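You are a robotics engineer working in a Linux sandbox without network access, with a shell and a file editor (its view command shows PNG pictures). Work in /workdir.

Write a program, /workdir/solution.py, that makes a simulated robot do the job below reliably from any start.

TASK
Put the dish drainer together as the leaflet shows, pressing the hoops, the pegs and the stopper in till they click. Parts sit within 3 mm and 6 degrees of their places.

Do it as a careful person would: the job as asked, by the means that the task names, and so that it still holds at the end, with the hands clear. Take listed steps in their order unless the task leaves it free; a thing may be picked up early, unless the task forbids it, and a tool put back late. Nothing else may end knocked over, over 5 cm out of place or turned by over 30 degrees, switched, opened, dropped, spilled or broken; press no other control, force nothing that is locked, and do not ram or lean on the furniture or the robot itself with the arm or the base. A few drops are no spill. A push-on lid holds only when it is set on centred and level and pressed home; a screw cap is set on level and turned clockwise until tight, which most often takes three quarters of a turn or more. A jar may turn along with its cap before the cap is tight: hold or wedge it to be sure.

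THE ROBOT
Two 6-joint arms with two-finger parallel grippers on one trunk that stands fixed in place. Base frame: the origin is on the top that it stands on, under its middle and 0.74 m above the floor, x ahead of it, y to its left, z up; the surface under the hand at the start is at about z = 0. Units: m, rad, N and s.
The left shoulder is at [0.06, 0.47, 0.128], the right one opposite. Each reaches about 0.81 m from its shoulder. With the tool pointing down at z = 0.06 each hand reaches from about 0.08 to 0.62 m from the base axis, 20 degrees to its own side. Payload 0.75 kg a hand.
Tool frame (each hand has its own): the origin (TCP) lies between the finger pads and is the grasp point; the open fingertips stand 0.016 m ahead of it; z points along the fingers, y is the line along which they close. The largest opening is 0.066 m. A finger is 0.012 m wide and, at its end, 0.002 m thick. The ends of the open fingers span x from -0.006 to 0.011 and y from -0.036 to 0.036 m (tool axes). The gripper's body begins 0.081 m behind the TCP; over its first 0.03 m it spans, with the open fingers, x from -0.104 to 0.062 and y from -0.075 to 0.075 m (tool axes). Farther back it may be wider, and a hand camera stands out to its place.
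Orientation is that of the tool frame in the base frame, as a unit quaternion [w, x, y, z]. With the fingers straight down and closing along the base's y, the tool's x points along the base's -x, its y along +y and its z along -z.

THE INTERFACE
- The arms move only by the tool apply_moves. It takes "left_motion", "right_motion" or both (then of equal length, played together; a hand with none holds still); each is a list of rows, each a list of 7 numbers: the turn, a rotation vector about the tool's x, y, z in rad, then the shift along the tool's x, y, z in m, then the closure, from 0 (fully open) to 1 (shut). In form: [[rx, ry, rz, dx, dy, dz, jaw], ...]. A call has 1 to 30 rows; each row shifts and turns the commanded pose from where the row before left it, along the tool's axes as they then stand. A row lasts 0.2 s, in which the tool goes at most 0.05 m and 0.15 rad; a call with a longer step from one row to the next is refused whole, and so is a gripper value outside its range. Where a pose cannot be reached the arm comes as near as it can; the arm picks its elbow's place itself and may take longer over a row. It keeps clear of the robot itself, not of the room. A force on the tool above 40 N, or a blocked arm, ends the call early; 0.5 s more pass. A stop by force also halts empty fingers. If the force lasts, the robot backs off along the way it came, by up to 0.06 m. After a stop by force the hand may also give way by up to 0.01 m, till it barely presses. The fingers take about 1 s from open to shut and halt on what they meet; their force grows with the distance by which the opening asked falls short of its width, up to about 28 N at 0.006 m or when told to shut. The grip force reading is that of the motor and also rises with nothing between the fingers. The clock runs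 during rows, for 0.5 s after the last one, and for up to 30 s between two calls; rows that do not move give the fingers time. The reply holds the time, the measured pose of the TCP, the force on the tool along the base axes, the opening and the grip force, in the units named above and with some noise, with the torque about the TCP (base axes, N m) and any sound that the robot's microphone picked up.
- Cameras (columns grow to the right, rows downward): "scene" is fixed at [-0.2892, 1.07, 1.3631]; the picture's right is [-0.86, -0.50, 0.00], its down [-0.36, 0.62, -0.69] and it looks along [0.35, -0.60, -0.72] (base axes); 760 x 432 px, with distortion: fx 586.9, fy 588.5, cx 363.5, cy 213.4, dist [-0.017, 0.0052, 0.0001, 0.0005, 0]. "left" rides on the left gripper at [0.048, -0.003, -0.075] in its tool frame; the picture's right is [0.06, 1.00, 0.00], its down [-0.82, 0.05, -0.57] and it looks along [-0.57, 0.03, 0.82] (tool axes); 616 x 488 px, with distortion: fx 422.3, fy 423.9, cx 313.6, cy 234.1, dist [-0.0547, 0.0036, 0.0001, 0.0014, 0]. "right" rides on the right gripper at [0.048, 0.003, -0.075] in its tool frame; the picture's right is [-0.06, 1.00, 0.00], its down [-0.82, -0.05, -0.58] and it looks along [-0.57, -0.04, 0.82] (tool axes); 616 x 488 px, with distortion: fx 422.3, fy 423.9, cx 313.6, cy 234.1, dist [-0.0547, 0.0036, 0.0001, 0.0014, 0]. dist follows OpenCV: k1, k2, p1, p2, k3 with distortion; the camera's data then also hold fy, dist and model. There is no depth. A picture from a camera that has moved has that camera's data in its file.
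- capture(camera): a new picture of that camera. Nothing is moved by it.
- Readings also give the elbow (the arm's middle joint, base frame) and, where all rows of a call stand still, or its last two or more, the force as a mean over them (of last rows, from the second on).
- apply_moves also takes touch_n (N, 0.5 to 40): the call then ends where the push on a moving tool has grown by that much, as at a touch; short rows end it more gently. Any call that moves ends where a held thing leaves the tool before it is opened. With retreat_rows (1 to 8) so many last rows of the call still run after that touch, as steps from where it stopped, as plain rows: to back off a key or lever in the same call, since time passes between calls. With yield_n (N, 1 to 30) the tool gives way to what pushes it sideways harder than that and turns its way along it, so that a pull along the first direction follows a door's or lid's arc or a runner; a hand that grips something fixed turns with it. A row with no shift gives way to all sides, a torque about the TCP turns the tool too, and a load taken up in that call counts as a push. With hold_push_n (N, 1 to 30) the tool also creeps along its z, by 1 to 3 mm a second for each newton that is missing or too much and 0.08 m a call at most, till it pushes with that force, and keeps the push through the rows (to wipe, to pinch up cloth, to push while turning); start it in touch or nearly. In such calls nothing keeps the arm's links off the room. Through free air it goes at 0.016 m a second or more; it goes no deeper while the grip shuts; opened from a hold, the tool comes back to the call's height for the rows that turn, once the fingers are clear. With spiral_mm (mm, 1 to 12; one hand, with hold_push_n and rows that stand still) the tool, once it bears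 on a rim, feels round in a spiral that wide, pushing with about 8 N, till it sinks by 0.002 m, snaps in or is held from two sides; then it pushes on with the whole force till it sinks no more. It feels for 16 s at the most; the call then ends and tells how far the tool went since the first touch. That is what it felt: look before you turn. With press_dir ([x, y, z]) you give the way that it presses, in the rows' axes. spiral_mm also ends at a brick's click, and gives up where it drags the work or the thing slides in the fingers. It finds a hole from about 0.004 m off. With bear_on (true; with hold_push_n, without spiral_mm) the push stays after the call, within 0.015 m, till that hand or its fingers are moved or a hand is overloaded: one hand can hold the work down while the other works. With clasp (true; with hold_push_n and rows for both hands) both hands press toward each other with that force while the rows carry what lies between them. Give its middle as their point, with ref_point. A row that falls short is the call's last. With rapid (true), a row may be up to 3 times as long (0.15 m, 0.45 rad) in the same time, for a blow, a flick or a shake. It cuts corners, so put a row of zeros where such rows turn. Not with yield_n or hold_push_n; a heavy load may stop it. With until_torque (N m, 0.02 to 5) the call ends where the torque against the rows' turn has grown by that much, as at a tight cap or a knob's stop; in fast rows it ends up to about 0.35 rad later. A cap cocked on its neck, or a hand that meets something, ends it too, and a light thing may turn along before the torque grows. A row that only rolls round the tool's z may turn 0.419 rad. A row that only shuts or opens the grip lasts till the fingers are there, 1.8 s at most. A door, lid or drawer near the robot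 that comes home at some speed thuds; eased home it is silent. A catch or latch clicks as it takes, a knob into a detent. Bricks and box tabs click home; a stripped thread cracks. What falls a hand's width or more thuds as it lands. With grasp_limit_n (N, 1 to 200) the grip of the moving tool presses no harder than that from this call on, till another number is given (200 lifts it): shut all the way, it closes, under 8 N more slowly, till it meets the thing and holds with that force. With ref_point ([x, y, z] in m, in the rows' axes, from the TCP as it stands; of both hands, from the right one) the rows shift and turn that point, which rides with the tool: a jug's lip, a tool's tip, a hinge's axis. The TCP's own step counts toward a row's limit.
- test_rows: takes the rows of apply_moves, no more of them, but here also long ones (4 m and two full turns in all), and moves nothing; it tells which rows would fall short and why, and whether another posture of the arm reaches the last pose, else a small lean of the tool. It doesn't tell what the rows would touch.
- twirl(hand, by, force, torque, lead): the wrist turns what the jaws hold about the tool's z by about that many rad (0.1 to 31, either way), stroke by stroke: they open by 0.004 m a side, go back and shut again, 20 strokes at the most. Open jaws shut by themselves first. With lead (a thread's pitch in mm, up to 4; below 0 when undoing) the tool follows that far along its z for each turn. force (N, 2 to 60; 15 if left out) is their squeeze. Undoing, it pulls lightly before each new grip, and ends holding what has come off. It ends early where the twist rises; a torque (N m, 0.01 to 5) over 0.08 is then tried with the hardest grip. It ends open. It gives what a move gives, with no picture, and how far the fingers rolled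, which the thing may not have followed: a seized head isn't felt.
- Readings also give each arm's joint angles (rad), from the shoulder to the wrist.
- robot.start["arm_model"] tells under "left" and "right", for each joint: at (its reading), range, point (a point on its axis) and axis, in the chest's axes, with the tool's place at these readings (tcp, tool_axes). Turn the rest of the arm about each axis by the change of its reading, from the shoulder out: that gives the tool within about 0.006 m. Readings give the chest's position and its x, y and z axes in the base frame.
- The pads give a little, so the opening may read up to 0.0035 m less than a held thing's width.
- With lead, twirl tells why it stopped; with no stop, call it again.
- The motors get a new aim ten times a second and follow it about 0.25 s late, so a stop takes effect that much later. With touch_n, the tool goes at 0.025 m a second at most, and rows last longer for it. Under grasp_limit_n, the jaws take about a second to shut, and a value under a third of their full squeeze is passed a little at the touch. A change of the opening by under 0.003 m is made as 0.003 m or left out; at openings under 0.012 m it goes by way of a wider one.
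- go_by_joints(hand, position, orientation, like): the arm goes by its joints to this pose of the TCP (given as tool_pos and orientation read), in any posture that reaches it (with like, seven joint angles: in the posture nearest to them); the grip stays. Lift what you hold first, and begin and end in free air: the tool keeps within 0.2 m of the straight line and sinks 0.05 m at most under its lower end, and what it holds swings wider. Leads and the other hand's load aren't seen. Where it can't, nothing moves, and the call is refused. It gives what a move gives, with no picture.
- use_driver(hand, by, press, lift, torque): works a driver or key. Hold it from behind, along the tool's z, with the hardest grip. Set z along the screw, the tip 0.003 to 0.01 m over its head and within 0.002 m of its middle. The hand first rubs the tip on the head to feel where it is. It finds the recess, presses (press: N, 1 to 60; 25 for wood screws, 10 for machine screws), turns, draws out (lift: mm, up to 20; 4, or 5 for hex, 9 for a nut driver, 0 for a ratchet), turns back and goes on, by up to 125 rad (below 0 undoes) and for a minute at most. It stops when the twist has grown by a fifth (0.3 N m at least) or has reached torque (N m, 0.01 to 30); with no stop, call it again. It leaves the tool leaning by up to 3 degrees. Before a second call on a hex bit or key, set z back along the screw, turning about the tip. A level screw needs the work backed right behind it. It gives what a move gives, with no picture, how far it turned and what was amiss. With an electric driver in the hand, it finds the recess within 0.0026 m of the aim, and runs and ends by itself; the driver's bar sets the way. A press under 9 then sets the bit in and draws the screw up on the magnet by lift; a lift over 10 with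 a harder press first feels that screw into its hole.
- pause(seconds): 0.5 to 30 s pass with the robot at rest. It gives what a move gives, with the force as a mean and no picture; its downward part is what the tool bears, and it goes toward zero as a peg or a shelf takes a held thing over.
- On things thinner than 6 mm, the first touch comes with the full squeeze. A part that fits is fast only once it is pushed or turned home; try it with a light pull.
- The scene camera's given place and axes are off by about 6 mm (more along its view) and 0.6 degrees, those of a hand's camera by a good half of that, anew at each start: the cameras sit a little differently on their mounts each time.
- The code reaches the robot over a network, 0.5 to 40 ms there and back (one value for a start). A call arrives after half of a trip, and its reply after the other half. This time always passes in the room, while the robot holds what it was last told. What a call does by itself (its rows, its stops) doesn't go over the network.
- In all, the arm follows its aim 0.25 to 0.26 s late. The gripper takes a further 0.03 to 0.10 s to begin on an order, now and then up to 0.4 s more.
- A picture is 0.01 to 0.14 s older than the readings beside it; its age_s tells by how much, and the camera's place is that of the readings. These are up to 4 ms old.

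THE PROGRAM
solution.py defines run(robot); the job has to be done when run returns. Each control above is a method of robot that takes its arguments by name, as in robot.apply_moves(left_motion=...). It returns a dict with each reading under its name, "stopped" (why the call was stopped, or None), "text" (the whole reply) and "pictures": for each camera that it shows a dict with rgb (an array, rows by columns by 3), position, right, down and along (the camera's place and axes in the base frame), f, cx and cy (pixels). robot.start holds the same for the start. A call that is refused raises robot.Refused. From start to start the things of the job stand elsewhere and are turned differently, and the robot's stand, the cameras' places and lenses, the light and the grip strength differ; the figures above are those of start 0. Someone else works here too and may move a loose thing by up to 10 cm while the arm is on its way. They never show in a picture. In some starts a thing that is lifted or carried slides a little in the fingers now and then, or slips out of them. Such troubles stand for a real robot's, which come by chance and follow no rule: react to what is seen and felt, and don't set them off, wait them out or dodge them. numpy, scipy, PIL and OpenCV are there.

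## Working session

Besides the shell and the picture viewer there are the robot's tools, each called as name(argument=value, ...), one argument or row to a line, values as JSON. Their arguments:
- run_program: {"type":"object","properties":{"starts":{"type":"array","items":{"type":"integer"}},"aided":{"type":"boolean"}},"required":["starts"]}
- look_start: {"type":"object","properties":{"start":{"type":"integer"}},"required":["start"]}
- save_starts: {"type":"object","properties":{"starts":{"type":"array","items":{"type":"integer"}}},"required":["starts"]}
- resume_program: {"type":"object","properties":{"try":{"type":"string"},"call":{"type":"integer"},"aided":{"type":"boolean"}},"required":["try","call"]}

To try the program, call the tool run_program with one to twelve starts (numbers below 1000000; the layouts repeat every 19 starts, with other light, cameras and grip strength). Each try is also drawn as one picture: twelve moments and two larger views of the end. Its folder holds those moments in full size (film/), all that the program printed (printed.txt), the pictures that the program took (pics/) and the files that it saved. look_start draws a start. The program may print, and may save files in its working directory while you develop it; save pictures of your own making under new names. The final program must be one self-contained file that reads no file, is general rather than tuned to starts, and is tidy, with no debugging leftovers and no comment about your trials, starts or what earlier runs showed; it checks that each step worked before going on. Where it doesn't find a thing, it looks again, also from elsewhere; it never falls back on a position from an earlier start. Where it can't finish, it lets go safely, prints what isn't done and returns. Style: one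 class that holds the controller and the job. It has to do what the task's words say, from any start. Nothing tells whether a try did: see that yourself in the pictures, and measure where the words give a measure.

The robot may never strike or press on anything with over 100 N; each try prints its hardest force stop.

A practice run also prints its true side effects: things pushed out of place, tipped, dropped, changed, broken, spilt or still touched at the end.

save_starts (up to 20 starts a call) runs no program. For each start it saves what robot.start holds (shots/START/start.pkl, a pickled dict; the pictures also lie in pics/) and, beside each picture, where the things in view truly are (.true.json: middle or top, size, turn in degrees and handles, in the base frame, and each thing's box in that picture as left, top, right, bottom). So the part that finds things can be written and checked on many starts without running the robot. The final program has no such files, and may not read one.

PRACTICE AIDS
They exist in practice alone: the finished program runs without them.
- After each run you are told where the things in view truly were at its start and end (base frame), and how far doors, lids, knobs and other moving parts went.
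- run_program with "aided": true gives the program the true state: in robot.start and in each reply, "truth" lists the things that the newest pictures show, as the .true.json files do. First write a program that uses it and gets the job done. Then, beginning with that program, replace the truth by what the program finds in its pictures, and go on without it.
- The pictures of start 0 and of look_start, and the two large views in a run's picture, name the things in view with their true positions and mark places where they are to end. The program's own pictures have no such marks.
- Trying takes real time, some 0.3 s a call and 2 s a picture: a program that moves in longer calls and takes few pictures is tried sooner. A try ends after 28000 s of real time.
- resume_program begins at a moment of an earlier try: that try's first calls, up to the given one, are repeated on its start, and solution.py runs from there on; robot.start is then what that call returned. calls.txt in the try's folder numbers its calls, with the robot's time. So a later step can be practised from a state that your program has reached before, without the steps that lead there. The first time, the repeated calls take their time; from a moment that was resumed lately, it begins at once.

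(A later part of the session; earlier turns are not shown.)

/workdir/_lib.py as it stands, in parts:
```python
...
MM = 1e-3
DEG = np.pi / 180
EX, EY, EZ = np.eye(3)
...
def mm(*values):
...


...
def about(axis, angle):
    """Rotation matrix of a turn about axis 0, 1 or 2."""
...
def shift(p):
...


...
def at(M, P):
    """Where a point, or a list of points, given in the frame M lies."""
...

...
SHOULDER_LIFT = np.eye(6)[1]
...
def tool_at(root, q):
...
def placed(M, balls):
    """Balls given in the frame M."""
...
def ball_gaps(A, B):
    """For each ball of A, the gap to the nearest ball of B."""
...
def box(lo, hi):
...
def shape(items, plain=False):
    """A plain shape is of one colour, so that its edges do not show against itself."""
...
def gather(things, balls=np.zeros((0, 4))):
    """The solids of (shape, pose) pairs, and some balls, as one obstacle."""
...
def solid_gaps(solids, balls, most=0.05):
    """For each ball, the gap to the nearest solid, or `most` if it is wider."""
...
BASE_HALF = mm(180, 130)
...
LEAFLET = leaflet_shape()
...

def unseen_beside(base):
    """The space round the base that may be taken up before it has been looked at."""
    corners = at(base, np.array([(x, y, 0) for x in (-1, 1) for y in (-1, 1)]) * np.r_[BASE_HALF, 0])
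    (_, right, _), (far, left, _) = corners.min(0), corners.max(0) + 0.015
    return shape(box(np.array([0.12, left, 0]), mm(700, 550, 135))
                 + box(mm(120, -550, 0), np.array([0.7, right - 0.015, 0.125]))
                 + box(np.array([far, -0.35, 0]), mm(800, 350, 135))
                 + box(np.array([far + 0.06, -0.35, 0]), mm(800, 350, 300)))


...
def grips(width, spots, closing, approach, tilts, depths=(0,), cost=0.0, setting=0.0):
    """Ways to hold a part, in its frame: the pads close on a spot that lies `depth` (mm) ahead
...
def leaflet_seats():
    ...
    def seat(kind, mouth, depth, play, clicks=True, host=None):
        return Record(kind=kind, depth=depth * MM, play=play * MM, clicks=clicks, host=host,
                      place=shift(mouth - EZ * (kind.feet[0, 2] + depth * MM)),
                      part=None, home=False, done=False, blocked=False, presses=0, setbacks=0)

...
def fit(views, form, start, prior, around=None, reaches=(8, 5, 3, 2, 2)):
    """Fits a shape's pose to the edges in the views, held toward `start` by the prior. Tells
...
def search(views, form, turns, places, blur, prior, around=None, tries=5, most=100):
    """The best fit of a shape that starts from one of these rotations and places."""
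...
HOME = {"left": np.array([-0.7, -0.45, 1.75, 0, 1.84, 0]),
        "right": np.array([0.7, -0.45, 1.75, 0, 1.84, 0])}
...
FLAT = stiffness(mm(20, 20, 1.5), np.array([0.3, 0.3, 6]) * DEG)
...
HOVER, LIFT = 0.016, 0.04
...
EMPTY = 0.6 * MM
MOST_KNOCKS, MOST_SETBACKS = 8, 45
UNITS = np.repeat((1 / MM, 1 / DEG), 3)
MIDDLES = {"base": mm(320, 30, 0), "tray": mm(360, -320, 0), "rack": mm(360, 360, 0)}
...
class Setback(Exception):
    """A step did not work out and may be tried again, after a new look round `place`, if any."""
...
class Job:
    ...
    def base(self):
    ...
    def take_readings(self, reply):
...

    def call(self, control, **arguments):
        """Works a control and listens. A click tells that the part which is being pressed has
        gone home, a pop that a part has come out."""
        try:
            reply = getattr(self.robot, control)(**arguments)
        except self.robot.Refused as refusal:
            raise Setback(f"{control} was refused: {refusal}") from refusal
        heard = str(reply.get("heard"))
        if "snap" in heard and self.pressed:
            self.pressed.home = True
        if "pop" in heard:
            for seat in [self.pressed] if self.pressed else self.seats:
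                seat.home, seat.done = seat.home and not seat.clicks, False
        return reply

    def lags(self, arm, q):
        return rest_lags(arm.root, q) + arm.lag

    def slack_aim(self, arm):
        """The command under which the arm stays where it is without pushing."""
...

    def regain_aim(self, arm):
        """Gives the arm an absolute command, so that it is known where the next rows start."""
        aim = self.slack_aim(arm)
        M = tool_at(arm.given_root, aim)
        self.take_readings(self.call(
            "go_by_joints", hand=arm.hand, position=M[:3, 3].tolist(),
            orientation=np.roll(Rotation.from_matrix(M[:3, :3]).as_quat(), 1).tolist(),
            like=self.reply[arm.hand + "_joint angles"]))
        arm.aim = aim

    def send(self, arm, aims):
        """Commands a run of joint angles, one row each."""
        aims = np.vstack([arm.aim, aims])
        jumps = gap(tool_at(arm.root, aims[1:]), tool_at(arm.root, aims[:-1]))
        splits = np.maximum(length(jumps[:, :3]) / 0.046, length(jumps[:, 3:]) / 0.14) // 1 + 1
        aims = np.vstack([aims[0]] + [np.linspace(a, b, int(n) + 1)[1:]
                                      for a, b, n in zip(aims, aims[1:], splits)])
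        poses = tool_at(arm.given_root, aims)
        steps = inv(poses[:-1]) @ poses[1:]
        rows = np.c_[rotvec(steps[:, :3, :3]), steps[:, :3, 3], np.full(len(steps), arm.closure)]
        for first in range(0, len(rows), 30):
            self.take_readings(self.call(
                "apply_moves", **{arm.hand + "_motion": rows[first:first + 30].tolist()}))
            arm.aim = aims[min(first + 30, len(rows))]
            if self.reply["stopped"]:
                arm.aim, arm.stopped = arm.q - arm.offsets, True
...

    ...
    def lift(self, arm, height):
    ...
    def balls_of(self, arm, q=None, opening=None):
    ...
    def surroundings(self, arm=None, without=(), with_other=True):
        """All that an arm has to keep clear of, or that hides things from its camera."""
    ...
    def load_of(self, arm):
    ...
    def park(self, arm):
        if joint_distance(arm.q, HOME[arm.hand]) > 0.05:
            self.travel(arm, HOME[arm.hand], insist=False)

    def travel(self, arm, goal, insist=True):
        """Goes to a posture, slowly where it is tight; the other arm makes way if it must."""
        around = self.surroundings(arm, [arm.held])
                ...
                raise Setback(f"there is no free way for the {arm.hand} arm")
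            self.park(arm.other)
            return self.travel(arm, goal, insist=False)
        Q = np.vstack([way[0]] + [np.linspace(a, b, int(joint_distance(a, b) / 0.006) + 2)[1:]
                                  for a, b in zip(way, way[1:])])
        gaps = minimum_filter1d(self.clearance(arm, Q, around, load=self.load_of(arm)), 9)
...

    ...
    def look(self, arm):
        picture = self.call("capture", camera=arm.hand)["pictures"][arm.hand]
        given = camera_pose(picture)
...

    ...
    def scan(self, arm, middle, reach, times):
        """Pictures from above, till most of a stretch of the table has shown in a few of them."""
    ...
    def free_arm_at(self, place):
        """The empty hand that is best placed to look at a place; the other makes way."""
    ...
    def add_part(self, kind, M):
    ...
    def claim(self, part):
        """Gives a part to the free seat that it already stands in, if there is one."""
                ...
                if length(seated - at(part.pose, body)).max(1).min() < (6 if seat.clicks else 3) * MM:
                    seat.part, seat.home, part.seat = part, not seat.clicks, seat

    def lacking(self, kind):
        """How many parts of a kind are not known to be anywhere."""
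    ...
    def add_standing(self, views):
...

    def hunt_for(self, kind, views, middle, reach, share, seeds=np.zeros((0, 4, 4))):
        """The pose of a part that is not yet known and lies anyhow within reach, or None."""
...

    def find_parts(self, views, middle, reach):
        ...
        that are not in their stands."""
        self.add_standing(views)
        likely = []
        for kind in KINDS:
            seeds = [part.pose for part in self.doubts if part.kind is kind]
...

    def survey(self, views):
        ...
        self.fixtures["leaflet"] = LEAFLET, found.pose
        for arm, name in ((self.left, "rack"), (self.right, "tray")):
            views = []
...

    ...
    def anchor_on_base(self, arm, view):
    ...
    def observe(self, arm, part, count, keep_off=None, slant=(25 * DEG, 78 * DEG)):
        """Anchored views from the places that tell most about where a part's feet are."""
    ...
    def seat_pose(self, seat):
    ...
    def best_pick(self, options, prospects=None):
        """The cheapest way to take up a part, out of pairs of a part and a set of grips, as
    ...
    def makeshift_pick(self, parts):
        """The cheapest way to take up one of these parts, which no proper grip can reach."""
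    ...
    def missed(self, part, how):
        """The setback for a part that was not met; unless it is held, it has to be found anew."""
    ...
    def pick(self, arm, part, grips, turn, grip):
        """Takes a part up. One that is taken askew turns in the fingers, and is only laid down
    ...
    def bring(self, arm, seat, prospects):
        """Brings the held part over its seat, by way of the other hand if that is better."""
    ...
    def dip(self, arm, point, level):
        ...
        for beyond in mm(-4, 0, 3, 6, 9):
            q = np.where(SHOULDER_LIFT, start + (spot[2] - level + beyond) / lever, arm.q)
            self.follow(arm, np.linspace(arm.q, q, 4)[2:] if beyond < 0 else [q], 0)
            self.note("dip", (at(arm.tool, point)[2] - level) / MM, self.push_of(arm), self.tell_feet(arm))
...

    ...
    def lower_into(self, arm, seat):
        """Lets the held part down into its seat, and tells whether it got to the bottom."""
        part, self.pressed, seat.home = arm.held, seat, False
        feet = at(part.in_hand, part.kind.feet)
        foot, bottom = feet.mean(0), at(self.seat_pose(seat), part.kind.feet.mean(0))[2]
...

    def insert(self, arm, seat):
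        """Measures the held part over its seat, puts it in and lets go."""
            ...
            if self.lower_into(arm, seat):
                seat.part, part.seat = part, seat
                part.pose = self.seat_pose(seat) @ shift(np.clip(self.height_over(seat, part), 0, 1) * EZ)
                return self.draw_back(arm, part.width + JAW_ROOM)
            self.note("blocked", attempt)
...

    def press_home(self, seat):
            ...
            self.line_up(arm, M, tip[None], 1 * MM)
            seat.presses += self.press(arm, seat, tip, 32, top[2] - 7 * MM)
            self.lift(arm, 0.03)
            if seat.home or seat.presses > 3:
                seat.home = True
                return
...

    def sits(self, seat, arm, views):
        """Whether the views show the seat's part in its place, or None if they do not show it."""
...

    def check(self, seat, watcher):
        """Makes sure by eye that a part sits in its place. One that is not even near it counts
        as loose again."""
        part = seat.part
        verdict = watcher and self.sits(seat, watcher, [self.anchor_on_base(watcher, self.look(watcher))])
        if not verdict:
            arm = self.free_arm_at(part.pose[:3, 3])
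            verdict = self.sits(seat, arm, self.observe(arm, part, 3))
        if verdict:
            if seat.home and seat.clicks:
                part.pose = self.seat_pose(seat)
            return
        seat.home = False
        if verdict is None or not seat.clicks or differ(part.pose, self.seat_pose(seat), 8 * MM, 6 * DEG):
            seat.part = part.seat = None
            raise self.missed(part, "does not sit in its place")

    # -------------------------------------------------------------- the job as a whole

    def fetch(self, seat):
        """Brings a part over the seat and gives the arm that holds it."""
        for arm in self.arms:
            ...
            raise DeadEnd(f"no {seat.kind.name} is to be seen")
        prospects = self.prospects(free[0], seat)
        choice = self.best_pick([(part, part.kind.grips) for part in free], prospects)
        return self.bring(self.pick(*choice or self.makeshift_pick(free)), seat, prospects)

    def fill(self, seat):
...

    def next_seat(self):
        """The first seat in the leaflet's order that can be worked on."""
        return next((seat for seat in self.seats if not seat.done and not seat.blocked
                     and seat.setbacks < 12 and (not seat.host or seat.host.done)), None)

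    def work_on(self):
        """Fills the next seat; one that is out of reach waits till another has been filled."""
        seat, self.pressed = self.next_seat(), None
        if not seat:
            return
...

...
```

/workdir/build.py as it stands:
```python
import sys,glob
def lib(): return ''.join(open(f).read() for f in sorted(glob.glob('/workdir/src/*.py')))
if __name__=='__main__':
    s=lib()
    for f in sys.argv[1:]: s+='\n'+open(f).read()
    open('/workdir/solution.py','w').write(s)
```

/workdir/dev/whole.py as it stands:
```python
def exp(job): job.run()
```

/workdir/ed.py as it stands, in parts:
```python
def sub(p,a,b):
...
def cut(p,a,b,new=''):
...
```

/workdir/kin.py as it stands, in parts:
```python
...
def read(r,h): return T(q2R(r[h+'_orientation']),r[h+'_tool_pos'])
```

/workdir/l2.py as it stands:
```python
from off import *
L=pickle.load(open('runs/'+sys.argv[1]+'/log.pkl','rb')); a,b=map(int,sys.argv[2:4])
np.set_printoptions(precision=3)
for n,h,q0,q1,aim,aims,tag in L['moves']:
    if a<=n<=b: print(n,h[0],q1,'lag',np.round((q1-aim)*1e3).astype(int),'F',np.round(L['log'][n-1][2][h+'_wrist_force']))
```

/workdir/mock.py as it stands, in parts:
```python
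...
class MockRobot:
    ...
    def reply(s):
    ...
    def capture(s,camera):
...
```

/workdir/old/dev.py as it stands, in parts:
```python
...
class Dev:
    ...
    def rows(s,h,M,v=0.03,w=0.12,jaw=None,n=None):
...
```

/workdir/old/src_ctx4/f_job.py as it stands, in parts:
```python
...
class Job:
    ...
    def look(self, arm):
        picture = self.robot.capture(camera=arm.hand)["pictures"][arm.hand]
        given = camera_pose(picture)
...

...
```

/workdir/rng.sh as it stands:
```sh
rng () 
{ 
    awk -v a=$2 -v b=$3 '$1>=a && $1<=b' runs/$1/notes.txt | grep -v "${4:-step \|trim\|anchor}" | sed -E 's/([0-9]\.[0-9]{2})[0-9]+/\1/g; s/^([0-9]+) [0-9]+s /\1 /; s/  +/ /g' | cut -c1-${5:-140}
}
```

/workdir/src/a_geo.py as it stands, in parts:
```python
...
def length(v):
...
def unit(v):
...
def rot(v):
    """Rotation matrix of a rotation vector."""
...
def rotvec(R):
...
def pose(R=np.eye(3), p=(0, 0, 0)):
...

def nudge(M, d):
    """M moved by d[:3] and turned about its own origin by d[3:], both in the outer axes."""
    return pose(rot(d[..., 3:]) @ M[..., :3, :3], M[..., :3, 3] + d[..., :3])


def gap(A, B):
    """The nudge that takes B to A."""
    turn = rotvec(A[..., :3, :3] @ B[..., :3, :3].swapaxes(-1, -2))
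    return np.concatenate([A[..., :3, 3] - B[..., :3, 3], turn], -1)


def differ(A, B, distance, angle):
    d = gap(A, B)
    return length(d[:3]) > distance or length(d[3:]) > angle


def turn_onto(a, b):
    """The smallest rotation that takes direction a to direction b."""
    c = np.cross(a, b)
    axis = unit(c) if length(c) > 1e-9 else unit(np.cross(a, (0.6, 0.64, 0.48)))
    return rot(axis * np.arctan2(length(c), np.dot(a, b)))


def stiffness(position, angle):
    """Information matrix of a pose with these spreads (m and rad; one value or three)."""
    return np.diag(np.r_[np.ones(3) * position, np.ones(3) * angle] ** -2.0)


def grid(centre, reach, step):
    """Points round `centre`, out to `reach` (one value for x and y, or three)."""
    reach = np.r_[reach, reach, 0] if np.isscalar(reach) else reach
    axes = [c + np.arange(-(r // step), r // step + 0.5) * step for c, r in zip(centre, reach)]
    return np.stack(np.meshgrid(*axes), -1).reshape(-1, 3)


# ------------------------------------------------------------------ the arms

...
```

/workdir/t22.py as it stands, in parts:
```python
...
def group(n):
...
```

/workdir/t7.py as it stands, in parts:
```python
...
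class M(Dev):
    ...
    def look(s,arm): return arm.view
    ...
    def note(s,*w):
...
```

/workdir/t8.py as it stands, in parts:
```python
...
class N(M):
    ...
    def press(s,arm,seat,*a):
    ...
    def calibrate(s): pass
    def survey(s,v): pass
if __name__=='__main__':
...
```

```bash
cd /workdir && grep -H "SETBACK.*\(force\|blocked\|finds no\|no free\|not sit\|not show\)" runs/01*/notes.txt | grep -v 010_start13 | cut -c6-170; mkdir -p old/c9 && cp src/*.py old/c9/; sed -n 1,95p src/a_geo.py; cat src/b_shape.py
```

```text
010_start10/notes.txt:677 1289s SETBACK the divider does not show in the fingers
010_start16/notes.txt:429 910s SETBACK the low hoop does not show in the fingers
010_start18/notes.txt:687 1217s SETBACK the right arm was stopped: stopped in row 4 (right hand): the force on the tool passed its limit at 41 N (the readings are fr
010_start30/notes.txt:133 463s SETBACK the stopper does not show in the fingers
011_start1/notes.txt:134 432s SETBACK the right arm was stopped: stopped in row 1 (right hand): the force on the tool passed its limit at 52 N (the readings are from
011_start13/notes.txt:564 1005s SETBACK the right camera finds no place to look from
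011_start7/notes.txt:782 1287s SETBACK the left camera finds no place to look from
012_start10/notes.txt:1479 2450s SETBACK the stopper does not sit in its place
012_start3/notes.txt:527 1356s SETBACK there is no free way for the left arm
012_start3/notes.txt:711 1628s SETBACK the left camera finds no place to look from
"""Assembles the dish drainer with two arms and their hand cameras."""

import itertools

import cv2
import numpy as np
from scipy.ndimage import minimum_filter1d
from scipy.optimize import approx_fprime, least_squares
from scipy.sparse.csgraph import dijkstra
from scipy.spatial.distance import cdist
from scipy.spatial.transform import Rotation

MM = 1e-3
DEG = np.pi / 180
EX, EY, EZ = np.eye(3)
DOWN = np.diag([-1.0, 1.0, -1.0])
HANDS = ("left", "right")


class Record:
    """A bundle of named values."""

    def __init__(self, **values):
        vars(self).update(values)


# ------------------------------------------------------------------ geometry
# Poses are 4 x 4 matrices. Most helpers also take stacks of them.

def mm(*values):
    return np.array(values, float) * MM


def length(v):
    return np.linalg.norm(v, axis=-1)


def unit(v):
    return v / np.maximum(length(v), 1e-12)[..., None]


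def rot(v):
    """Rotation matrix of a rotation vector."""
    return Rotation.from_rotvec(v).as_matrix()


def rotvec(R):
    return Rotation.from_matrix(R).as_rotvec()


def about(axis, angle):
    """Rotation matrix of a turn about axis 0, 1 or 2."""
    i, j = (axis + 1) % 3, (axis + 2) % 3
    R = np.zeros(np.shape(angle) + (3, 3))
    R[..., axis, axis] = 1
    R[..., i, i] = R[..., j, j] = np.cos(angle)
    R[..., j, i] = np.sin(angle)
    R[..., i, j] = -R[..., j, i]
    return R


def pose(R=np.eye(3), p=(0, 0, 0)):
    M = np.zeros(np.broadcast_shapes(np.shape(R)[:-2], np.shape(p)[:-1]) + (4, 4))
    M[..., :3, :3], M[..., :3, 3], M[..., 3, 3] = R, p, 1
    return M


def shift(p):
    return pose(p=p)


def upright(x, y, z, yaw):
    return pose(about(2, yaw), (x, y, z))


def inv(M):
    R = M[..., :3, :3].swapaxes(-1, -2)
    return pose(R, -(R @ M[..., :3, 3:])[..., 0])


def at(M, P):
    """Where a point, or a list of points, given in the frame M lies."""
    if np.ndim(P) == 1:
        return M[..., :3, :3] @ P + M[..., :3, 3]
    return P @ M[..., :3, :3].swapaxes(-1, -2) + M[..., None, :3, 3]


def yaw_of(M):
    return np.arctan2(M[1, 0] - M[0, 1], M[0, 0] + M[1, 1])


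def angle_between(a, b):
    return np.arccos(np.clip(np.sum(a * b, -1), -1, 1))




# ------------------------------------------------------------------ shapes
# A shape is a set of edge points, which the cameras look for, and of solids (boxes and
# cylinders), which hide edges and which the hands keep clear of.

# The mixes of red, green and blue in which things stand out. White things may be lighter or
# darker than what lies behind them, so their edges count in either sense and in two mixes.
WHITE, GREY, WOOD, RED, TEAL, ORANGE = range(6)
TINTS = np.array([[-0.6, -0.25, 0.85], [0.3, 0.45, 0.25], [0.3, -0.2, -1.1], [1.0, -1.0, 0.0],
                  [-1.3, 0.6, 0.7], [1.1, -0.7, -0.4]], np.float32)


def points(P, tangent, face, other_face, inside, tint, radius=0.0):
    """Edge points between two faces; `inside` is 1 where the thing is brighter in the tint
    than what lies around it and -1 where it is darker. With a second face the edge counts
    only as an outline; with a radius the points lie on the axis of a round bar."""
    rows = np.zeros((len(P), 15))
    rows[:, :3], rows[:, 3:6], rows[:, 6:9], rows[:, 9:12] = P, tangent, face, other_face
    rows[:, 12:] = inside, tint, radius
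    return [("edge", rows)]


def between(a, b, n):
    return a + np.outer((np.arange(n) + 0.5) / max(n, 1), b - a)


def box(lo, hi):
    return [("solid", (shift((lo + hi) / 2), np.abs(hi - lo) / 2, False))]


def tube(a, b, radius):
    half = np.array([radius, radius, length(b - a) / 2])
    return [("solid", (pose(turn_onto(EZ, unit(b - a)), (a + b) / 2), half, True))]


def ring(centre, radius, n, inside, tint, face=0 * EZ):
    a = (np.arange(n) + 0.5) * 2 * np.pi / n
    out = np.c_[np.cos(a), np.sin(a), 0 * a]
    return points(centre + radius * out, np.cross(EZ, out), out, face, inside, tint)


def bar(a, b, radius, n, inside, tint):
    """A round bar with its two outlines."""
    P, along = between(a, b, n), unit(b - a)
    return (points(P, along, 0, 0, inside, tint, radius)
            + points(P, -along, 0, 0, inside, tint, radius) + tube(a, b, radius))


def frame(centre, half, n, inside, tint, face=0 * EZ, cut=1 * MM):
    """A level rectangle, less `cut` at the corners; n points along x and along y."""
    items = []
    for k, side in itertools.product((0, 1), (1, -1)):
        out, along = side * np.eye(3)[k], np.eye(3)[1 - k]
        middle, reach = centre + out * half[k], along * (half[1 - k] - cut)
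        items += points(between(middle - reach, middle + reach, n[1 - k]), along, out, face,
                        inside, tint)
    return items


def outline(lo, hi, n, inside, tint, bevel=0.0):
    """The twelve edges of a box; n points along x, y and z."""
    items, centre, half, E = [], (lo + hi) / 2, (hi - lo) / 2, np.eye(3)
    for k, s, t in itertools.product(range(3), (1, -1), (1, -1)):
        i, j = (k + 1) % 3, (k + 2) % 3
        middle = centre + s * E[i] * (half[i] - bevel) + t * E[j] * (half[j] - bevel)
        reach = E[k] * (half[k] - 2 * bevel)
        items += points(between(middle - reach, middle + reach, n[k]), E[k], s * E[i], t * E[j],
                        inside, tint)
    return items


def walls(centre, half, height, thick, cut=0.0):
    """The four walls of an open box that stands on `centre`, less `cut` at the corners."""
    items = []
    for k, side in itertools.product((0, 1), (1, -1)):
        lo, hi = np.r_[cut - half, 0.0], np.r_[half - cut, height]
        lo[k], hi[k] = side * half[k], side * (half[k] - thick)
        items += box(centre + lo, centre + hi)
    return items


def shape(items, plain=False):
    """A plain shape is of one colour, so that its edges do not show against itself."""
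    solids = [item for kind, item in items if kind == "solid"]
    edges = [item for kind, item in items if kind == "edge"]
    return Record(edges=np.vstack([np.zeros((0, 15))] + edges), plain=plain,
                  poses=np.array([s[0] for s in solids]).reshape(-1, 4, 4),
                  half=np.array([s[1] for s in solids]).reshape(-1, 3),
                  round=np.array([s[2] for s in solids], bool))


def gather(things, balls=np.zeros((0, 4))):
    """The solids of (shape, pose) pairs, and some balls, as one obstacle."""
    things = list(things) + [(shape([]), np.eye(4))]
    return Record(poses=np.concatenate([M @ s.poses for s, M in things]),
                  half=np.concatenate([s.half for s, _ in things]),
                  round=np.concatenate([s.round for s, _ in things]), balls=balls)


def in_solids(solids, P):
    """The points in each solid's own frame: solids by points by 3."""
    return (P[None] - solids.poses[:, None, :3, 3]) @ solids.poses[:, :3, :3]


def solid_gaps(solids, balls, most=0.05):
    """For each ball, the gap to the nearest solid, or `most` if it is wider."""
    flat = balls.reshape(-1, 4)
    if len(flat) > 6000:
        halves = [solid_gaps(solids, half, most) for half in np.array_split(flat, 2)]
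        return np.concatenate(halves).reshape(balls.shape[:-1])
    gaps = np.full(len(flat), most)
    near = cdist(solids.poses[:, :3, 3], flat[:, :3]) - flat[:, 3]
    s, b = np.nonzero(near < length(solids.half)[:, None] + most)
    L = np.abs(np.einsum("ni,nij->nj", flat[b, :3] - solids.poses[s, :3, 3],
                         solids.poses[s, :3, :3]))
    k = solids.round[s]
    L[k, 0] = np.hypot(L[k, 0], L[k, 1])
    L -= solids.half[s]
    L[k, 1] = -1
    np.minimum.at(gaps, b, length(np.maximum(L, 0)) + np.minimum(L.max(1), 0) - flat[b, 3])
    return gaps.reshape(balls.shape[:-1])


def hidden(solids, eye, P, grow):
    """Which of the points the solids, grown by `grow`, hide from the eye."""
    if not len(solids.half) or not len(P):
        return np.zeros(len(P), bool)
    o = in_solids(solids, eye[None])
    d = (P - eye)[None] @ solids.poses[:, :3, :3]
    d[np.abs(d) < 1e-9] = 1e-9
    half = np.maximum(solids.half + grow, 1e-5)[:, None]
    t0, t1 = (-half - o) / d, (half - o) / d
    near, far = np.minimum(t0, t1).max(2), np.maximum(t0, t1).min(2)
    k = solids.round
    a, b = np.sum(d[k, :, :2] ** 2, 2), np.sum(d[k, :, :2] * o[k, :, :2], 2)
    root = np.sqrt(np.maximum(b * b - a * (np.sum(o[k, :, :2] ** 2, 2) - half[k, :, 0] ** 2), 0))
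    near[k], far[k] = np.maximum(near[k], (-b - root) / a), np.minimum(far[k], (-b + root) / a)
    return ((near < far) & (near < 1) & (far > 0)).any(0)


def behind_balls(balls, eye, P):
    """Which of the points the balls hide from the eye."""
    far, centre = length(P - eye), balls[:, :3] - eye
    along = unit(P - eye) @ centre.T
    inside = np.sum(centre ** 2, 1) - along ** 2 < balls[:, 3] ** 2
    return (inside & (along > 0) & (along < far[:, None] + balls[:, 3])).any(1)


def edges_from(form, eye):
    """Edge points and outward directions for an eye in the shape's frame, and which count."""
    E = form.edges
    P, out = E[:, :3].copy(), E[:, 6:9] + E[:, 9:12]
    w = eye - P
    counts = np.sum(w * E[:, 6:9], 1) * np.sum(w * E[:, 9:12], 1) <= 0
    k = E[:, 14] > 0
    along, radius = E[k, 3:6], E[k, 14:]
    w = w[k] - np.sum(w[k] * along, 1, keepdims=True) * along
    ratio = np.minimum(radius / np.maximum(length(w), 1e-9)[:, None], 0.99)
    out[k] = ratio * unit(w) + np.sqrt(1 - ratio ** 2) * np.cross(along, unit(w))
    P[k] += radius * out[k]
    return P, out, counts & (np.sum(out * (E[:, 6:9] + E[:, 9:12]), 1) >= 0)


def visible_edges(form, eye, among=None):
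    """Numbers, places and outward directions of the edge points that show from the eye."""
    P, out, counts = edges_from(form, eye)
    k = np.flatnonzero(counts if among is None else counts & among(P))
    if form.plain:
        ray = unit(P[k] - eye)
        aside = np.cross(ray, form.edges[k, 3:6])
        aside = unit(aside * np.sum(aside * out[k], 1, keepdims=True))
        k = k[~hidden(form, eye, P[k] + 1.2 * MM * aside + 0.2 * ray, 0.0)]
    else:
        k = k[~hidden(form, eye, P[k], -0.5 * MM)]
    return k, P[k], out[k]
```

```bash
cd /workdir && cat ed.py && cat > /tmp/e1.py <<'E'
from ed import *
sub('src/a_geo.py','import itertools\n','import itertools\nimport re\n')
cut('src/a_geo.py','def angle_between','# ------------------------------------------------------------------ the arms','''def nudge(M, d):
    """M moved by d[:3] and turned about its own origin by d[3:], both in the outer axes."""
    return pose(rot(d[..., 3:]) @ M[..., :3, :3], M[..., :3, 3] + d[..., :3])


def gap(A, B):
    """The nudge that takes B to A."""
    turn = rotvec(A[..., :3, :3] @ B[..., :3, :3].swapaxes(-1, -2))
    return np.concatenate([A[..., :3, 3] - B[..., :3, 3], turn], -1)


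def differ(A, B, distance, angle):
    d = gap(A, B)
    return length(d[:3]) > distance or length(d[3:]) > angle


def turn_onto(a, b):
    """The smallest rotation that takes direction a to direction b."""
    c = np.cross(a, b)
    axis = unit(c) if length(c) > 1e-9 else unit(np.cross(a, (0.6, 0.64, 0.48)))
    return rot(axis * np.arctan2(length(c), np.dot(a, b)))


def stiffness(position, angle):
    """Information matrix of a pose with these spreads (m and rad; one value or three)."""
    return np.diag(np.r_[np.ones(3) * position, np.ones(3) * angle] ** -2.0)


def grid(centre, reach, step):
    """Points round `centre`, out to `reach` (one value for x and y, or three)."""
    reach = np.r_[reach, reach, 0] if np.isscalar(reach) else reach
    axes = [c + np.arange(-(r // step), r // step + 0.5) * step for c, r in zip(centre, reach)]
    return np.stack(np.meshgrid(*axes), -1).reshape(-1, 3)


''')
E
grep -n "wrap(\|angle_between" src/*.py; grep -ln "wrap(\|angle_between" *.py dev/*.py | tr '\n' ' '
```

```text
def sub(p,a,b):
    p='/workdir/src/'+p+'.py'; s=open(p).read(); assert s.count(a)==1,(p,a,s.count(a)); open(p,'w').write(s.replace(a,b))
def cut(p,a,b,new=''):
    p='/workdir/src/'+p+'.py'; s=open(p).read(); assert s.count(a)==1,(p,a,s.count(a)); i=s.index(a); j=s.index(b,i) if b else len(s); open(p,'w').write(s[:i]+new+s[j:])
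src/a_geo.py:92:def angle_between(a, b):
src/a_geo.py:96:def wrap(a, period=2 * np.pi):
_lib.py solution.py 
```

```bash
cd /workdir && . rng.sh; rng 012_start8 1742 1799 'step \|trim\|anchor' 100 | sed -E 's/\] \[[^]]*\] [0-9.]+ *$/]/' ; python3 l2.py 012_start8 1784 1790
```

```text
1742 fingertips left 0.0 [0.31 0.15 0.14]
1745 press 11.27 [-0.7 1.1 1.9]
1746 press 9.24 [-2.1 2.6 -1.2]
1747 press 7.93 [-1.9 2.9 2.7]
1748 press 7.93 [-3. 2.6 4.2]
1749 press 7.93 [-0.6 -0.7 9.1]
1750 press 7.95 [-2.8 3.4 10.8]
1751 press 7.95 [ 0.3 -0.1 14.7]
1752 press 7.95 [ 1.2 -2.3 17.5]
1753 press 7.85 [ 3.6 -4.8 28.2]
1754 press 7.92 [ 6.4 -8.4 35.3]
1756 # ['heard: pop']
1756 fingertips left 0.0 [0.33 0.15 0.14]
1759 press 10.77 [-0.7 0.6 2.4]
1760 press 8.04 [-4.7 5.9 -0.4]
1761 press 8.04 [-4. 4.3 1.6]
1762 press 8.04 [-4.2 4. 5.4]
1763 press 8.04 [-4.6 3.9 8.6]
1764 press 8.04 [-4.8 5.7 11. ]
1765 press 8.04 [-5.1 5.6 12.5]
1766 # ['heard: snap']
1766 press 8.05 [-2.7 5.1 14.9]
1767 press 8.05 [-0.7 1.3 19.3]
1769 # ['heard: pop']
1769 SETBACK the tall hoop does not click
1769 ===== tall hoop 11
1776 refit tall hoop 166 0.74 [ 0.09 -3.79 -0.54 3.95 0.07 -0.05]
1776 check [ 0.09 -3.79 -0.54 3.95 0.07 -0.05]
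1776 fingertips left 0.0 [0.33 0.14 0.14]
1780 press 11.27 [-0.5 2.4 2.3]
1781 press 9.36 [-2.4 3.5 1.7]
1782 press 9.35 [-2.2 5.5 3.8]
1783 press 9.35 [ 0.5 -0.5 9.3]
1784 press 9.38 [ 0.2 1.6 13.1]
1785 press 9.38 [ 0.9 -0.3 18.2]
1786 # ['heard: snap']
1786 press 9.73 [-3.2 7.4 23.8]
1787 press 9.73 [ 2.7 2.7 35.4]
1788 # ['heard: pop']
1797 refit tall hoop 197 0.75 [ 0.31 -3.86 0.19 4.05 0.4 -0.05]
1797 check [ 0.31 -3.86 0.19 4.05 0.4 -0.05]
1797 SETBACK the tall hoop is not right down
1797 ===== tall hoop 11
1784 l [-0.891  0.247  1.485  0.025  1.417 -0.859] lag [  2 -34  -7   1  -4   0] F [ 0.  2. 13.]
1785 l [-0.891  0.247  1.486  0.025  1.417 -0.859] lag [  2 -40 -10   0  -5   1] F [ 1. -0. 18.]
1786 l [-0.888  0.246  1.485  0.03   1.433 -0.858] lag [  7 -46 -16   4   9   3] F [-3.  7. 24.]
1787 l [-0.888  0.244  1.488  0.03   1.429 -0.858] lag [  9 -54 -19   5  12   4] F [ 3.  3. 35.]
1788 l [-0.888  0.245  1.487  0.028  1.43  -0.86 ] lag [ 0  4  4 -1  0 -3] F [ 2. -1. -1.]
1789 l [-0.888  0.236  1.4    0.028  1.532 -0.858] lag [ 1 23  9 -2  1  0] F [-1. -0. -5.]
1790 l [-0.888  0.234  1.399  0.026  1.532 -0.857] lag [ 1 21  7 -3  1  0] F [ 2. -3. -2.]
```

```bash
cd /workdir && . rng.sh; rng 012_start8 680 697 'step \|trim\|anchor' 150 | sed -E 's/\] \[[^]]*\] ([0-9.]+)/] \1/' ; rng 012_start8 1703 1741 'step \|trim\|anchor' 100 | sed -E 's/\] \[[^]]*\] [0-9.]+ *$/]/'; rng 012_start8 698 1700 | grep "refit tall" | head -20
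```

```text
682 dip 3.66 -1.4 [ 1.72 0.16 14.17 0.07 0.05 0.11]
683 dip 1.44 3.4 [ 0.82 0.15 11.94 -0.03 0.4 0.11]
684 dip -1.57 4.4 [ 0.1 -0.3 8.92 -0.24 0.76 0.01]
685 sink 1.5 [ 0.19 -0.03 2.37 0.3 -0.06 0.05]
686 press 3.87 [-1.4 1.9 3.4] 11.2 [ 0.23 -0.01 2.37 0.3 -0.18 0.05]
687 press 3.87 [-1.8 2.7 5.8] 11.2 [ 0.23 -0.01 2.37 0.3 -0.18 0.05]
688 press 3.77 [-1.2 1.2 8.9] 11.2 [ 0.33 0.08 2.27 0.3 -0.18 0.05]
689 press 3.76 [-1.8 2.5 11.3] 11.2 [ 0.29 0.1 2.27 0.42 -0.07 -0.06]
690 press 3.66 [-0.9 1.4 15.4] 11.2 [ 0.19 0.11 2.17 0.42 -0.07 -0.06]
691 press 3.66 [ 0.1 -1.3 18.6] 11.2 [ 0.2 0.31 2.17 0.42 -0.07 -0.06]
692 # ['heard: snap']
692 press 2.55 [ 1.7 -1.5 18.8] 11.2 [-0.02 0.71 1.06 0.42 0.05 0.17]
693 press 2.56 [-1.4 2.3 19.5] 11.2 [ 0.13 0.59 1.06 0.31 -0.06 0.05]
697 refit tall hoop 94 0.97 [-0.15 -0.11 0.81 -0.07 -0.12 0.23]
697 check [-0.15 -0.11 0.81 -0.07 -0.12 0.23]
697 ===== stopper 0
697 DEAD END no hand can get at the seat of the stopper
697 ===== holder 12
697 pick holder right 0.04 w54 at [ 0. 1.5 28. ] tilt 0 
1703 refit tall hoop 179 0.8 [0.09 0.14 1.27 0. 0.1 0.22]
1703 check [0.09 0.14 1.27 0. 0.1 0.22]
1703 ===== stopper 0
1703 DEAD END no hand can get at the seat of the stopper
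1703 ===== tall hoop 11
1709 refit tall hoop 195 0.82 [-0.07 -0.02 1.17 0.07 0.01 0.18]
1709 check [-0.07 -0.02 1.17 0.07 0.01 0.18]
1709 fingertips left 0.0 [0.33 0.15 0.14]
1713 press 11.77 [-0.6 -0.9 2.6]
1714 press 9.25 [-1.8 0.8 0.9]
1715 press 7.64 [-2.2 2.8 1.7]
1716 press 7.64 [-3.5 3.3 3.9]
1717 press 7.65 [-1.3 1.8 8.7]
1718 press 7.65 [-0.5 -0.3 12.6]
1719 press 7.62 [-0.7 2.3 13.5]
1720 press 7.62 [ 1.4 -1.5 17.9]
1721 press 7.64 [-1.8 2.3 16.5]
1722 press 7.64 [ 0.9 1. 20.4]
1723 press 7.64 [ 0.8 -0.6 23.7]
1724 press 7.64 [ 1.2 0. 25.9]
1725 press 7.61 [ 2.1 -0.4 33.8]
1727 fingertips left 0.0 [0.35 0.15 0.14]
1730 press 11.27 [ 0.7 -0.6 2.8]
1731 press 7.86 [-4.7 5.8 -0.3]
1732 press 7.86 [-3.1 2.9 3.9]
1733 press 7.86 [-2.8 1.5 6.4]
1734 press 7.84 [-3.1 2.8 8.4]
1735 press 7.84 [-3.9 4.8 9. ]
1736 press 7.84 [-5.6 5.2 12.5]
1737 press 7.85 [-2. 2.2 16.8]
1738 press 7.87 [-2.4 2.1 21.9]
1739 press 7.87 [ 0.8 -0.3 27.1]
1740 press 7.77 [ 0. -0.3 34.8]
808 refit tall hoop 230 0.68 [ 0.28 -0.15 1.7 0.02 0.03 0.43]
808 refit tall hoop 164 0.73 [ 0.11 -0.17 1.71 0.1 -0.25 0.24]
808 refit tall hoop 340 0.83 [ 0.19 -0.14 1.15 0.05 0.29 0.25]
818 refit tall hoop 118 0.63 [-0.45 -0.02 0.58 0.22 -0.53 0.03]
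1547 refit tall hoop 221 0.85 [ 0.03 -0.07 0.55 0.02 -0.09 0.2 ]
1627 refit tall hoop 227 0.8 [ 0.21 -0.26 1.28 -0.32 0.25 -0.26]
1633 refit tall hoop 205 0.9 [-0.28 -0.12 1.13 0.13 -0.24 0.35]
```

```bash
cd /workdir && python3 - <<'E'
import glob,re,numpy as np,collections
D=collections.defaultdict(list); N=collections.Counter()
for f in sorted(glob.glob('/workdir/runs/01*/notes.txt')):
    if '010_start13' in f: continue
    kind=None; tips=False; last=0; snap=False; seen=set()
    for l in open(f):
        if '=====' in l: kind=l.split('===== ')[1].strip(); tips=False
        if 'fingertips' in l: tips=True
        if 'snap' in l and kind not in seen: snap=True; seen.add(kind); before=last
        m=re.search(r'press \S+ \[([^\]]*)\]',l)
        if m:
            last=float(m.group(1).split()[2])
        if snap and ('press' in l or 'sink' in l or 'dip' in l or 'refit' in l):
            D[kind.rsplit(' ',1)[0],tips].append((before,last) if m else (0,0)); snap=False
for k,v in sorted(D.items()): v=np.array(v); print(k,len(v),'before',np.percentile(v[:,0],(10,50,90,100)).round(),'after',np.percentile(v[:,1],(10,50,90,100)).round())
E
```

```text
('low hoop', False) 97 before [10. 15. 20. 21.] after [13. 18. 23. 27.]
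('low hoop', True) 19 before [17. 19. 21. 22.] after [18. 23. 27. 31.]
('peg', False) 107 before [10. 16. 20. 21.] after [13. 19. 23. 27.]
('peg', True) 8 before [16. 18. 23. 24.] after [19. 21. 25. 26.]
('stopper', False) 28 before [ 9. 14. 18. 20.] after [12. 18. 21. 25.]
('tall hoop', False) 66 before [10. 15. 19. 20.] after [12. 18. 22. 28.]
('tall hoop', True) 20 before [16. 21. 23. 24.] after [22. 25. 31. 36.]
```

```bash
cd /workdir && cat > /tmp/e1.py <<'E'
from ed import *
sub('a_geo','import itertools\n','import itertools\nimport re\n')
cut('a_geo','def angle_between','def nudge')

cut('c_parts','def unseen_beside',None,'''def base_corners(base):
    return at(base, np.array([(x, y, 0) for x in (-1, 1) for y in (-1, 1)]) * np.r_[BASE_HALF, 0])


def unseen_beside(base):
    """The space round the base that may be taken up before it has been looked at."""
    (_, right, _), (far, left, _) = base_corners(base).min(0), base_corners(base).max(0) + 0.015
    return shape(box(np.array([0.12, left, 0]), mm(700, 550, 135))
                 + box(mm(120, -550, 0), np.array([0.7, right - 0.015, 0.125]))
                 + box(np.array([far, -0.35, 0]), mm(800, 350, 135))
                 + box(np.array([far + 0.06, -0.35, 0]), mm(800, 350, 300)))
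''')

cut('f_job','    def call(self','    def lags(','''    def command(self, control, **arguments):
        """Works a control that moves an arm, takes the readings and listens."""
        try:
            self.take_readings(getattr(self.robot, control)(**arguments))
        except self.robot.Refused as refusal:
            raise Setback(f"{control} was refused: {refusal}") from refusal
        for sound in re.findall("snap|pop", str(self.reply.get("heard"))):
            self.hear(sound)

    def hear(self, sound):
        """A snap tells that the part which is being pressed has gone home. A pop tells that it
        has come out again or, if it was not home, that a part beside the hands has."""
        seat = self.pressed
        if seat and seat.clicks and (sound == "snap" or seat.home):
            seat.home = sound == "snap"
        elif sound == "pop":
            hands = np.vstack([self.balls_of(arm) for arm in self.arms]
                              + [placed(arm.tool, self.load_of(arm)) for arm in self.arms if arm.held])
            home = [seat for seat in self.seats if seat.clicks and seat.home and seat.part]
            home.sort(key=lambda seat: ball_gaps(placed(seat.part.pose, seat.kind.balls), hands).min())
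            for seat in home[:3]:
                seat.home, seat.done, seat.presses_left = False, False, 1

''')
cut('f_job','    def regain_aim','    def send(','''    def regain_aim(self, arm):
        """Gives the arm an absolute command. Rows only tell steps, whose small errors add up."""
        aim = self.slack_aim(arm)
        M = tool_at(arm.given_root, aim)
        self.command("go_by_joints", hand=arm.hand, position=M[:3, 3].tolist(),
                     orientation=np.roll(Rotation.from_matrix(M[:3, :3]).as_quat(), 1).tolist(),
                     like=self.reply[arm.hand + "_joint angles"])
        arm.aim = aim

''')
sub('f_job','''            self.take_readings(self.call(
                "apply_moves", **{arm.hand + "_motion": rows[first:first + 30].tolist()}))
''','''            self.command("apply_moves", **{arm.hand + "_motion": rows[first:first + 30].tolist()})
''')
sub('f_job','self.call("capture", camera=arm.hand)','self.robot.capture(camera=arm.hand)')
sub('f_job','''            self.travel(arm, HOME[arm.hand], insist=False)
''','''            self.travel(arm, HOME[arm.hand], insist=False)
            self.regain_aim(arm)
''')
sub('h_hands','''        self.park(arm.other)
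        part.pose = part.pose @ grips.turns[turn]
''','''        self.park(arm.other)
        self.regain_aim(arm)
        part.pose = part.pose @ grips.turns[turn]
''')
sub('c_plus','presses=0, setbacks=0','presses_left=0, setbacks=0')

cut('g_find','    def survey(','        for arm, name in ((self.left, "rack")','''    def find_leaflet(self, views):
        """Finds the leaflet, which leans behind the base."""
        behind = np.array([base_corners(self.base)[:, 0].max() + 0.07, self.base[1, 3], 0])
        for arm in (None, self.right, self.left):
            if arm:
                views = views + self.scan(arm, behind, (0.04, 0.24, 0), 2)
            found = search(views, LEAFLET, about(2, np.arange(-10, 11, 2) * DEG),
                           grid(behind, (0.07, 0.12, 0), 0.006), 6, FLAT, tries=8, most=120)
            self.note("leaflet", found.hits, found.share, found.pose[:3, 3])
            if found.hits > 70 and found.share > 0.75:
                break
        self.fixtures["leaflet"] = LEAFLET, found.pose

    def survey(self, views):
        """Finds the leaflet, the tray, the rack and the parts."""
        self.find_leaflet(views)
''')
sub('g_find','''                    seat.part, seat.home, part.seat = part, not seat.clicks, seat
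''','''                    seat.part, part.seat = part, seat
                    seat.home, seat.presses_left = not seat.clicks, FIRM_PRESSES
''')
sub('g_find','''    def hunt_for(''','''    def add_seated(self, views):
        """Finds lacking parts that stand in seats which were thought to be free."""
        for seat in self.seats:
            if self.lacking(seat.kind) and not seat.part and (not seat.host or seat.host.part):
                found = fit(views, seat.kind.form, self.seat_pose(seat), stiffness(2 * MM, 2 * DEG),
                            self.surroundings(without=self.doubts), (4, 3, 2, 2))
                if found.hits > 60 and found.share > 0.75:
                    self.claim(self.add_part(seat.kind, found.pose))

    def hunt_for(''')
sub('g_find','''        self.add_standing(views)
        likely = []''','''        self.add_standing(views)
        self.add_seated(views)
        likely = []''')
sub('f_job','MOST_KNOCKS, MOST_SETBACKS = 8, 45\n','FIRM_PRESSES, MOST_KNOCKS, MOST_SETBACKS = 4, 8, 45\n')

sub('i_seat','''            q = np.where(SHOULDER_LIFT, start + (spot[2] - level + beyond) / lever, arm.q)
''','''            turn = max(start + (spot[2] - level + beyond) / lever - arm.q[1], 1 * MM / lever)
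            q = arm.q + turn * SHOULDER_LIFT
''')
sub('i_seat','''        part, self.pressed, seat.home = arm.held, seat, False
''','''        part, self.pressed, seat.home, seat.presses_left = arm.held, seat, False, FIRM_PRESSES
''')
sub('i_seat','''            seat.presses += self.press(arm, seat, tip, 32, top[2] - 7 * MM)
            self.lift(arm, 0.03)
            if seat.home or seat.presses > 3:
''','''            seat.presses_left -= self.press(arm, seat, tip, 32, top[2] - 7 * MM)
            self.lift(arm, 0.03)
            if seat.home or seat.presses_left <= 0:
''')
cut('i_seat','    def check(self','    # ----','''    def check(self, seat, watcher):
        """Makes sure by eye that a part sits in its place; a click will do where it does not
        show. One that no press will bring there counts as loose again."""
        part = seat.part
        verdict = watcher and self.sits(seat, watcher, [self.anchor_on_base(watcher, self.look(watcher))])
        if not verdict:
            arm = self.free_arm_at(part.pose[:3, 3])
            verdict = self.sits(seat, arm, self.observe(arm, part, 3))
        if seat.clicks and seat.home and (verdict or verdict is None):
            part.pose = self.seat_pose(seat)
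        elif not verdict:
            near = verdict is not None and not differ(part.pose, self.seat_pose(seat), 8 * MM, 6 * DEG)
            seat.home = False
            if not (near and seat.clicks and seat.presses_left > 0):
                seat.part = part.seat = None
                if near:
                    raise Setback(f"the {part.kind.name} has to be set in anew")
                raise self.missed(part, "does not sit in its place")

''')
sub('i_seat','''        prospects = self.prospects(free[0], seat)
        choice = self.best_pick([(part, part.kind.grips) for part in free], prospects)
        return self.bring(self.pick(*choice or self.makeshift_pick(free)), seat, prospects)
''','''        place = self.seat_pose(seat)[:3, 3]
        nearest = min(free, key=lambda part: length(part.pose[:3, 3] - place))
        way_in = placed(self.seat_pose(seat) @ shift(np.outer((0, HOVER + seat.depth), EZ)), seat.kind.balls)
        if solid_gaps(gather([(seat.kind.form, nearest.pose)]), way_in).min() < 0:
            free = [nearest]
        prospects = self.prospects(nearest, seat)
        choice = self.best_pick([(part, part.kind.grips) for part in free], prospects)
        return self.bring(self.pick(*choice or self.makeshift_pick(free)), seat, prospects)
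''')
sub('i_seat','''        """Brings a part over the seat and gives the arm that holds it."""''','''        """Brings a part over the seat, the one that lies in its way if there is one, and gives
        the arm that holds it."""''')
cut('i_seat','    def next_seat(self','    def work_on','''    def next_seat(self):
        """The first seat in the leaflet's order that can be worked on, or that takes the part
        which is in hand."""
        held = [arm.held.kind for arm in self.arms if arm.held]
        return min((seat for seat in self.seats if not seat.done and not seat.blocked
                    and seat.setbacks < 12 and (not seat.host or seat.host.done)),
                   key=lambda seat: bool(seat.part) or seat.kind not in held, default=None)

''')
E
python3 -c "import sys; sys.path.insert(0,'.'); exec(open('/tmp/e1.py').read())" && grep -n "self.call\|\.presses\b" src/*.py dev/*.py mock.py t8.py t7.py | head; cat t8.py; time python3 t8.py 11 2>&1 | tail -12 | cut -c1-160
```

```text
from t7 import *
LAG_BY_LEVER*=0
import off,mock,t7
for m in (off,mock,t7): m.search=lambda *a,**k: Record(merit=0)
class N(M):
    def note(s,*w):
        if w[0] in('pick','pass','fingertips','blocked','SETBACK','DEAD END'): print(s.robot.n,*w,flush=True)
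    def anchor(s,v,*a): v.astray=False
    def look(s,arm): return moved_view(arm.view,arm.tool@arm.mount)
    def press_home(s,seat):
        s.w=0
        try: super().press_home(seat)
        except Setback: seat.home=True
    def press(s,arm,seat,*a):
        if arm.held: s.line(arm,s.tool_over(arm,seat,0),.004); seat.home=s.random.random()<.8
        return False
    def put_down(s,arm):
        p=arm.held; s.back=p; super().put_down(arm); print('put down',p.pose[:3,3],p.pose[:3,2])
    def take_stock(s,place):
        if getattr(s,'back',None): s.parts.append(s.back); s.doubts.remove(s.back); s.back=None
        s.scan(s.free_arm_at(place),place,.14,4)
    def calibrate(s): pass
    def survey(s,v): pass
if __name__=='__main__':
  for k in map(int,sys.argv[1:]):
    job=setup(k,N); t=time.time()
    job.loose(STOPPER)[0].pose=job.fixtures['tray'][1]@pose(turn_onto(EZ,unit(np.array([.85,-.4,-.35]))),mm(-60.3,-52,21.9))
    job.run(); print(job.robot.n,time.time()-t,__import__('resource').getrusage(0).ru_maxrss//1024)
287 pick tall hoop left 0.29 w12 at [ 0.   1.5 57. ] tilt 0 
311 fingertips left 0.0 [0.34 0.19 0.14]
315 fingertips left 0.0 [0.36 0.19 0.14]
318 fingertips left 0.0 [0.32 0.19 0.14]
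321 fingertips left 0.0 [0.34 0.19 0.14]
324 pick tall hoop left 0.27 w12 at [ 0.   1.5 57. ] tilt 0 
349 pick holder right 0.02 w54 at [ 0.  -1.5 28. ] tilt 0 
375 pick holder right 0.03 w54 at [ 0.   1.5 28. ] tilt 0 
400 pick divider right 0.28 w8 at [ 0.15  0.   52.22] tilt 15 
434 pick divider right 0.24 w8 at [-1.5  0.  52. ] tilt 0 
The drainer is put together.
475 109.28958034515381 141
real	1m51.103s
user	1m49.323s
sys	0m1.497s
```

```bash
cd /workdir && python3 build.py dev/rec.py dev/whole.py && python3 -c "import solution"
```

```text
(no output)
```

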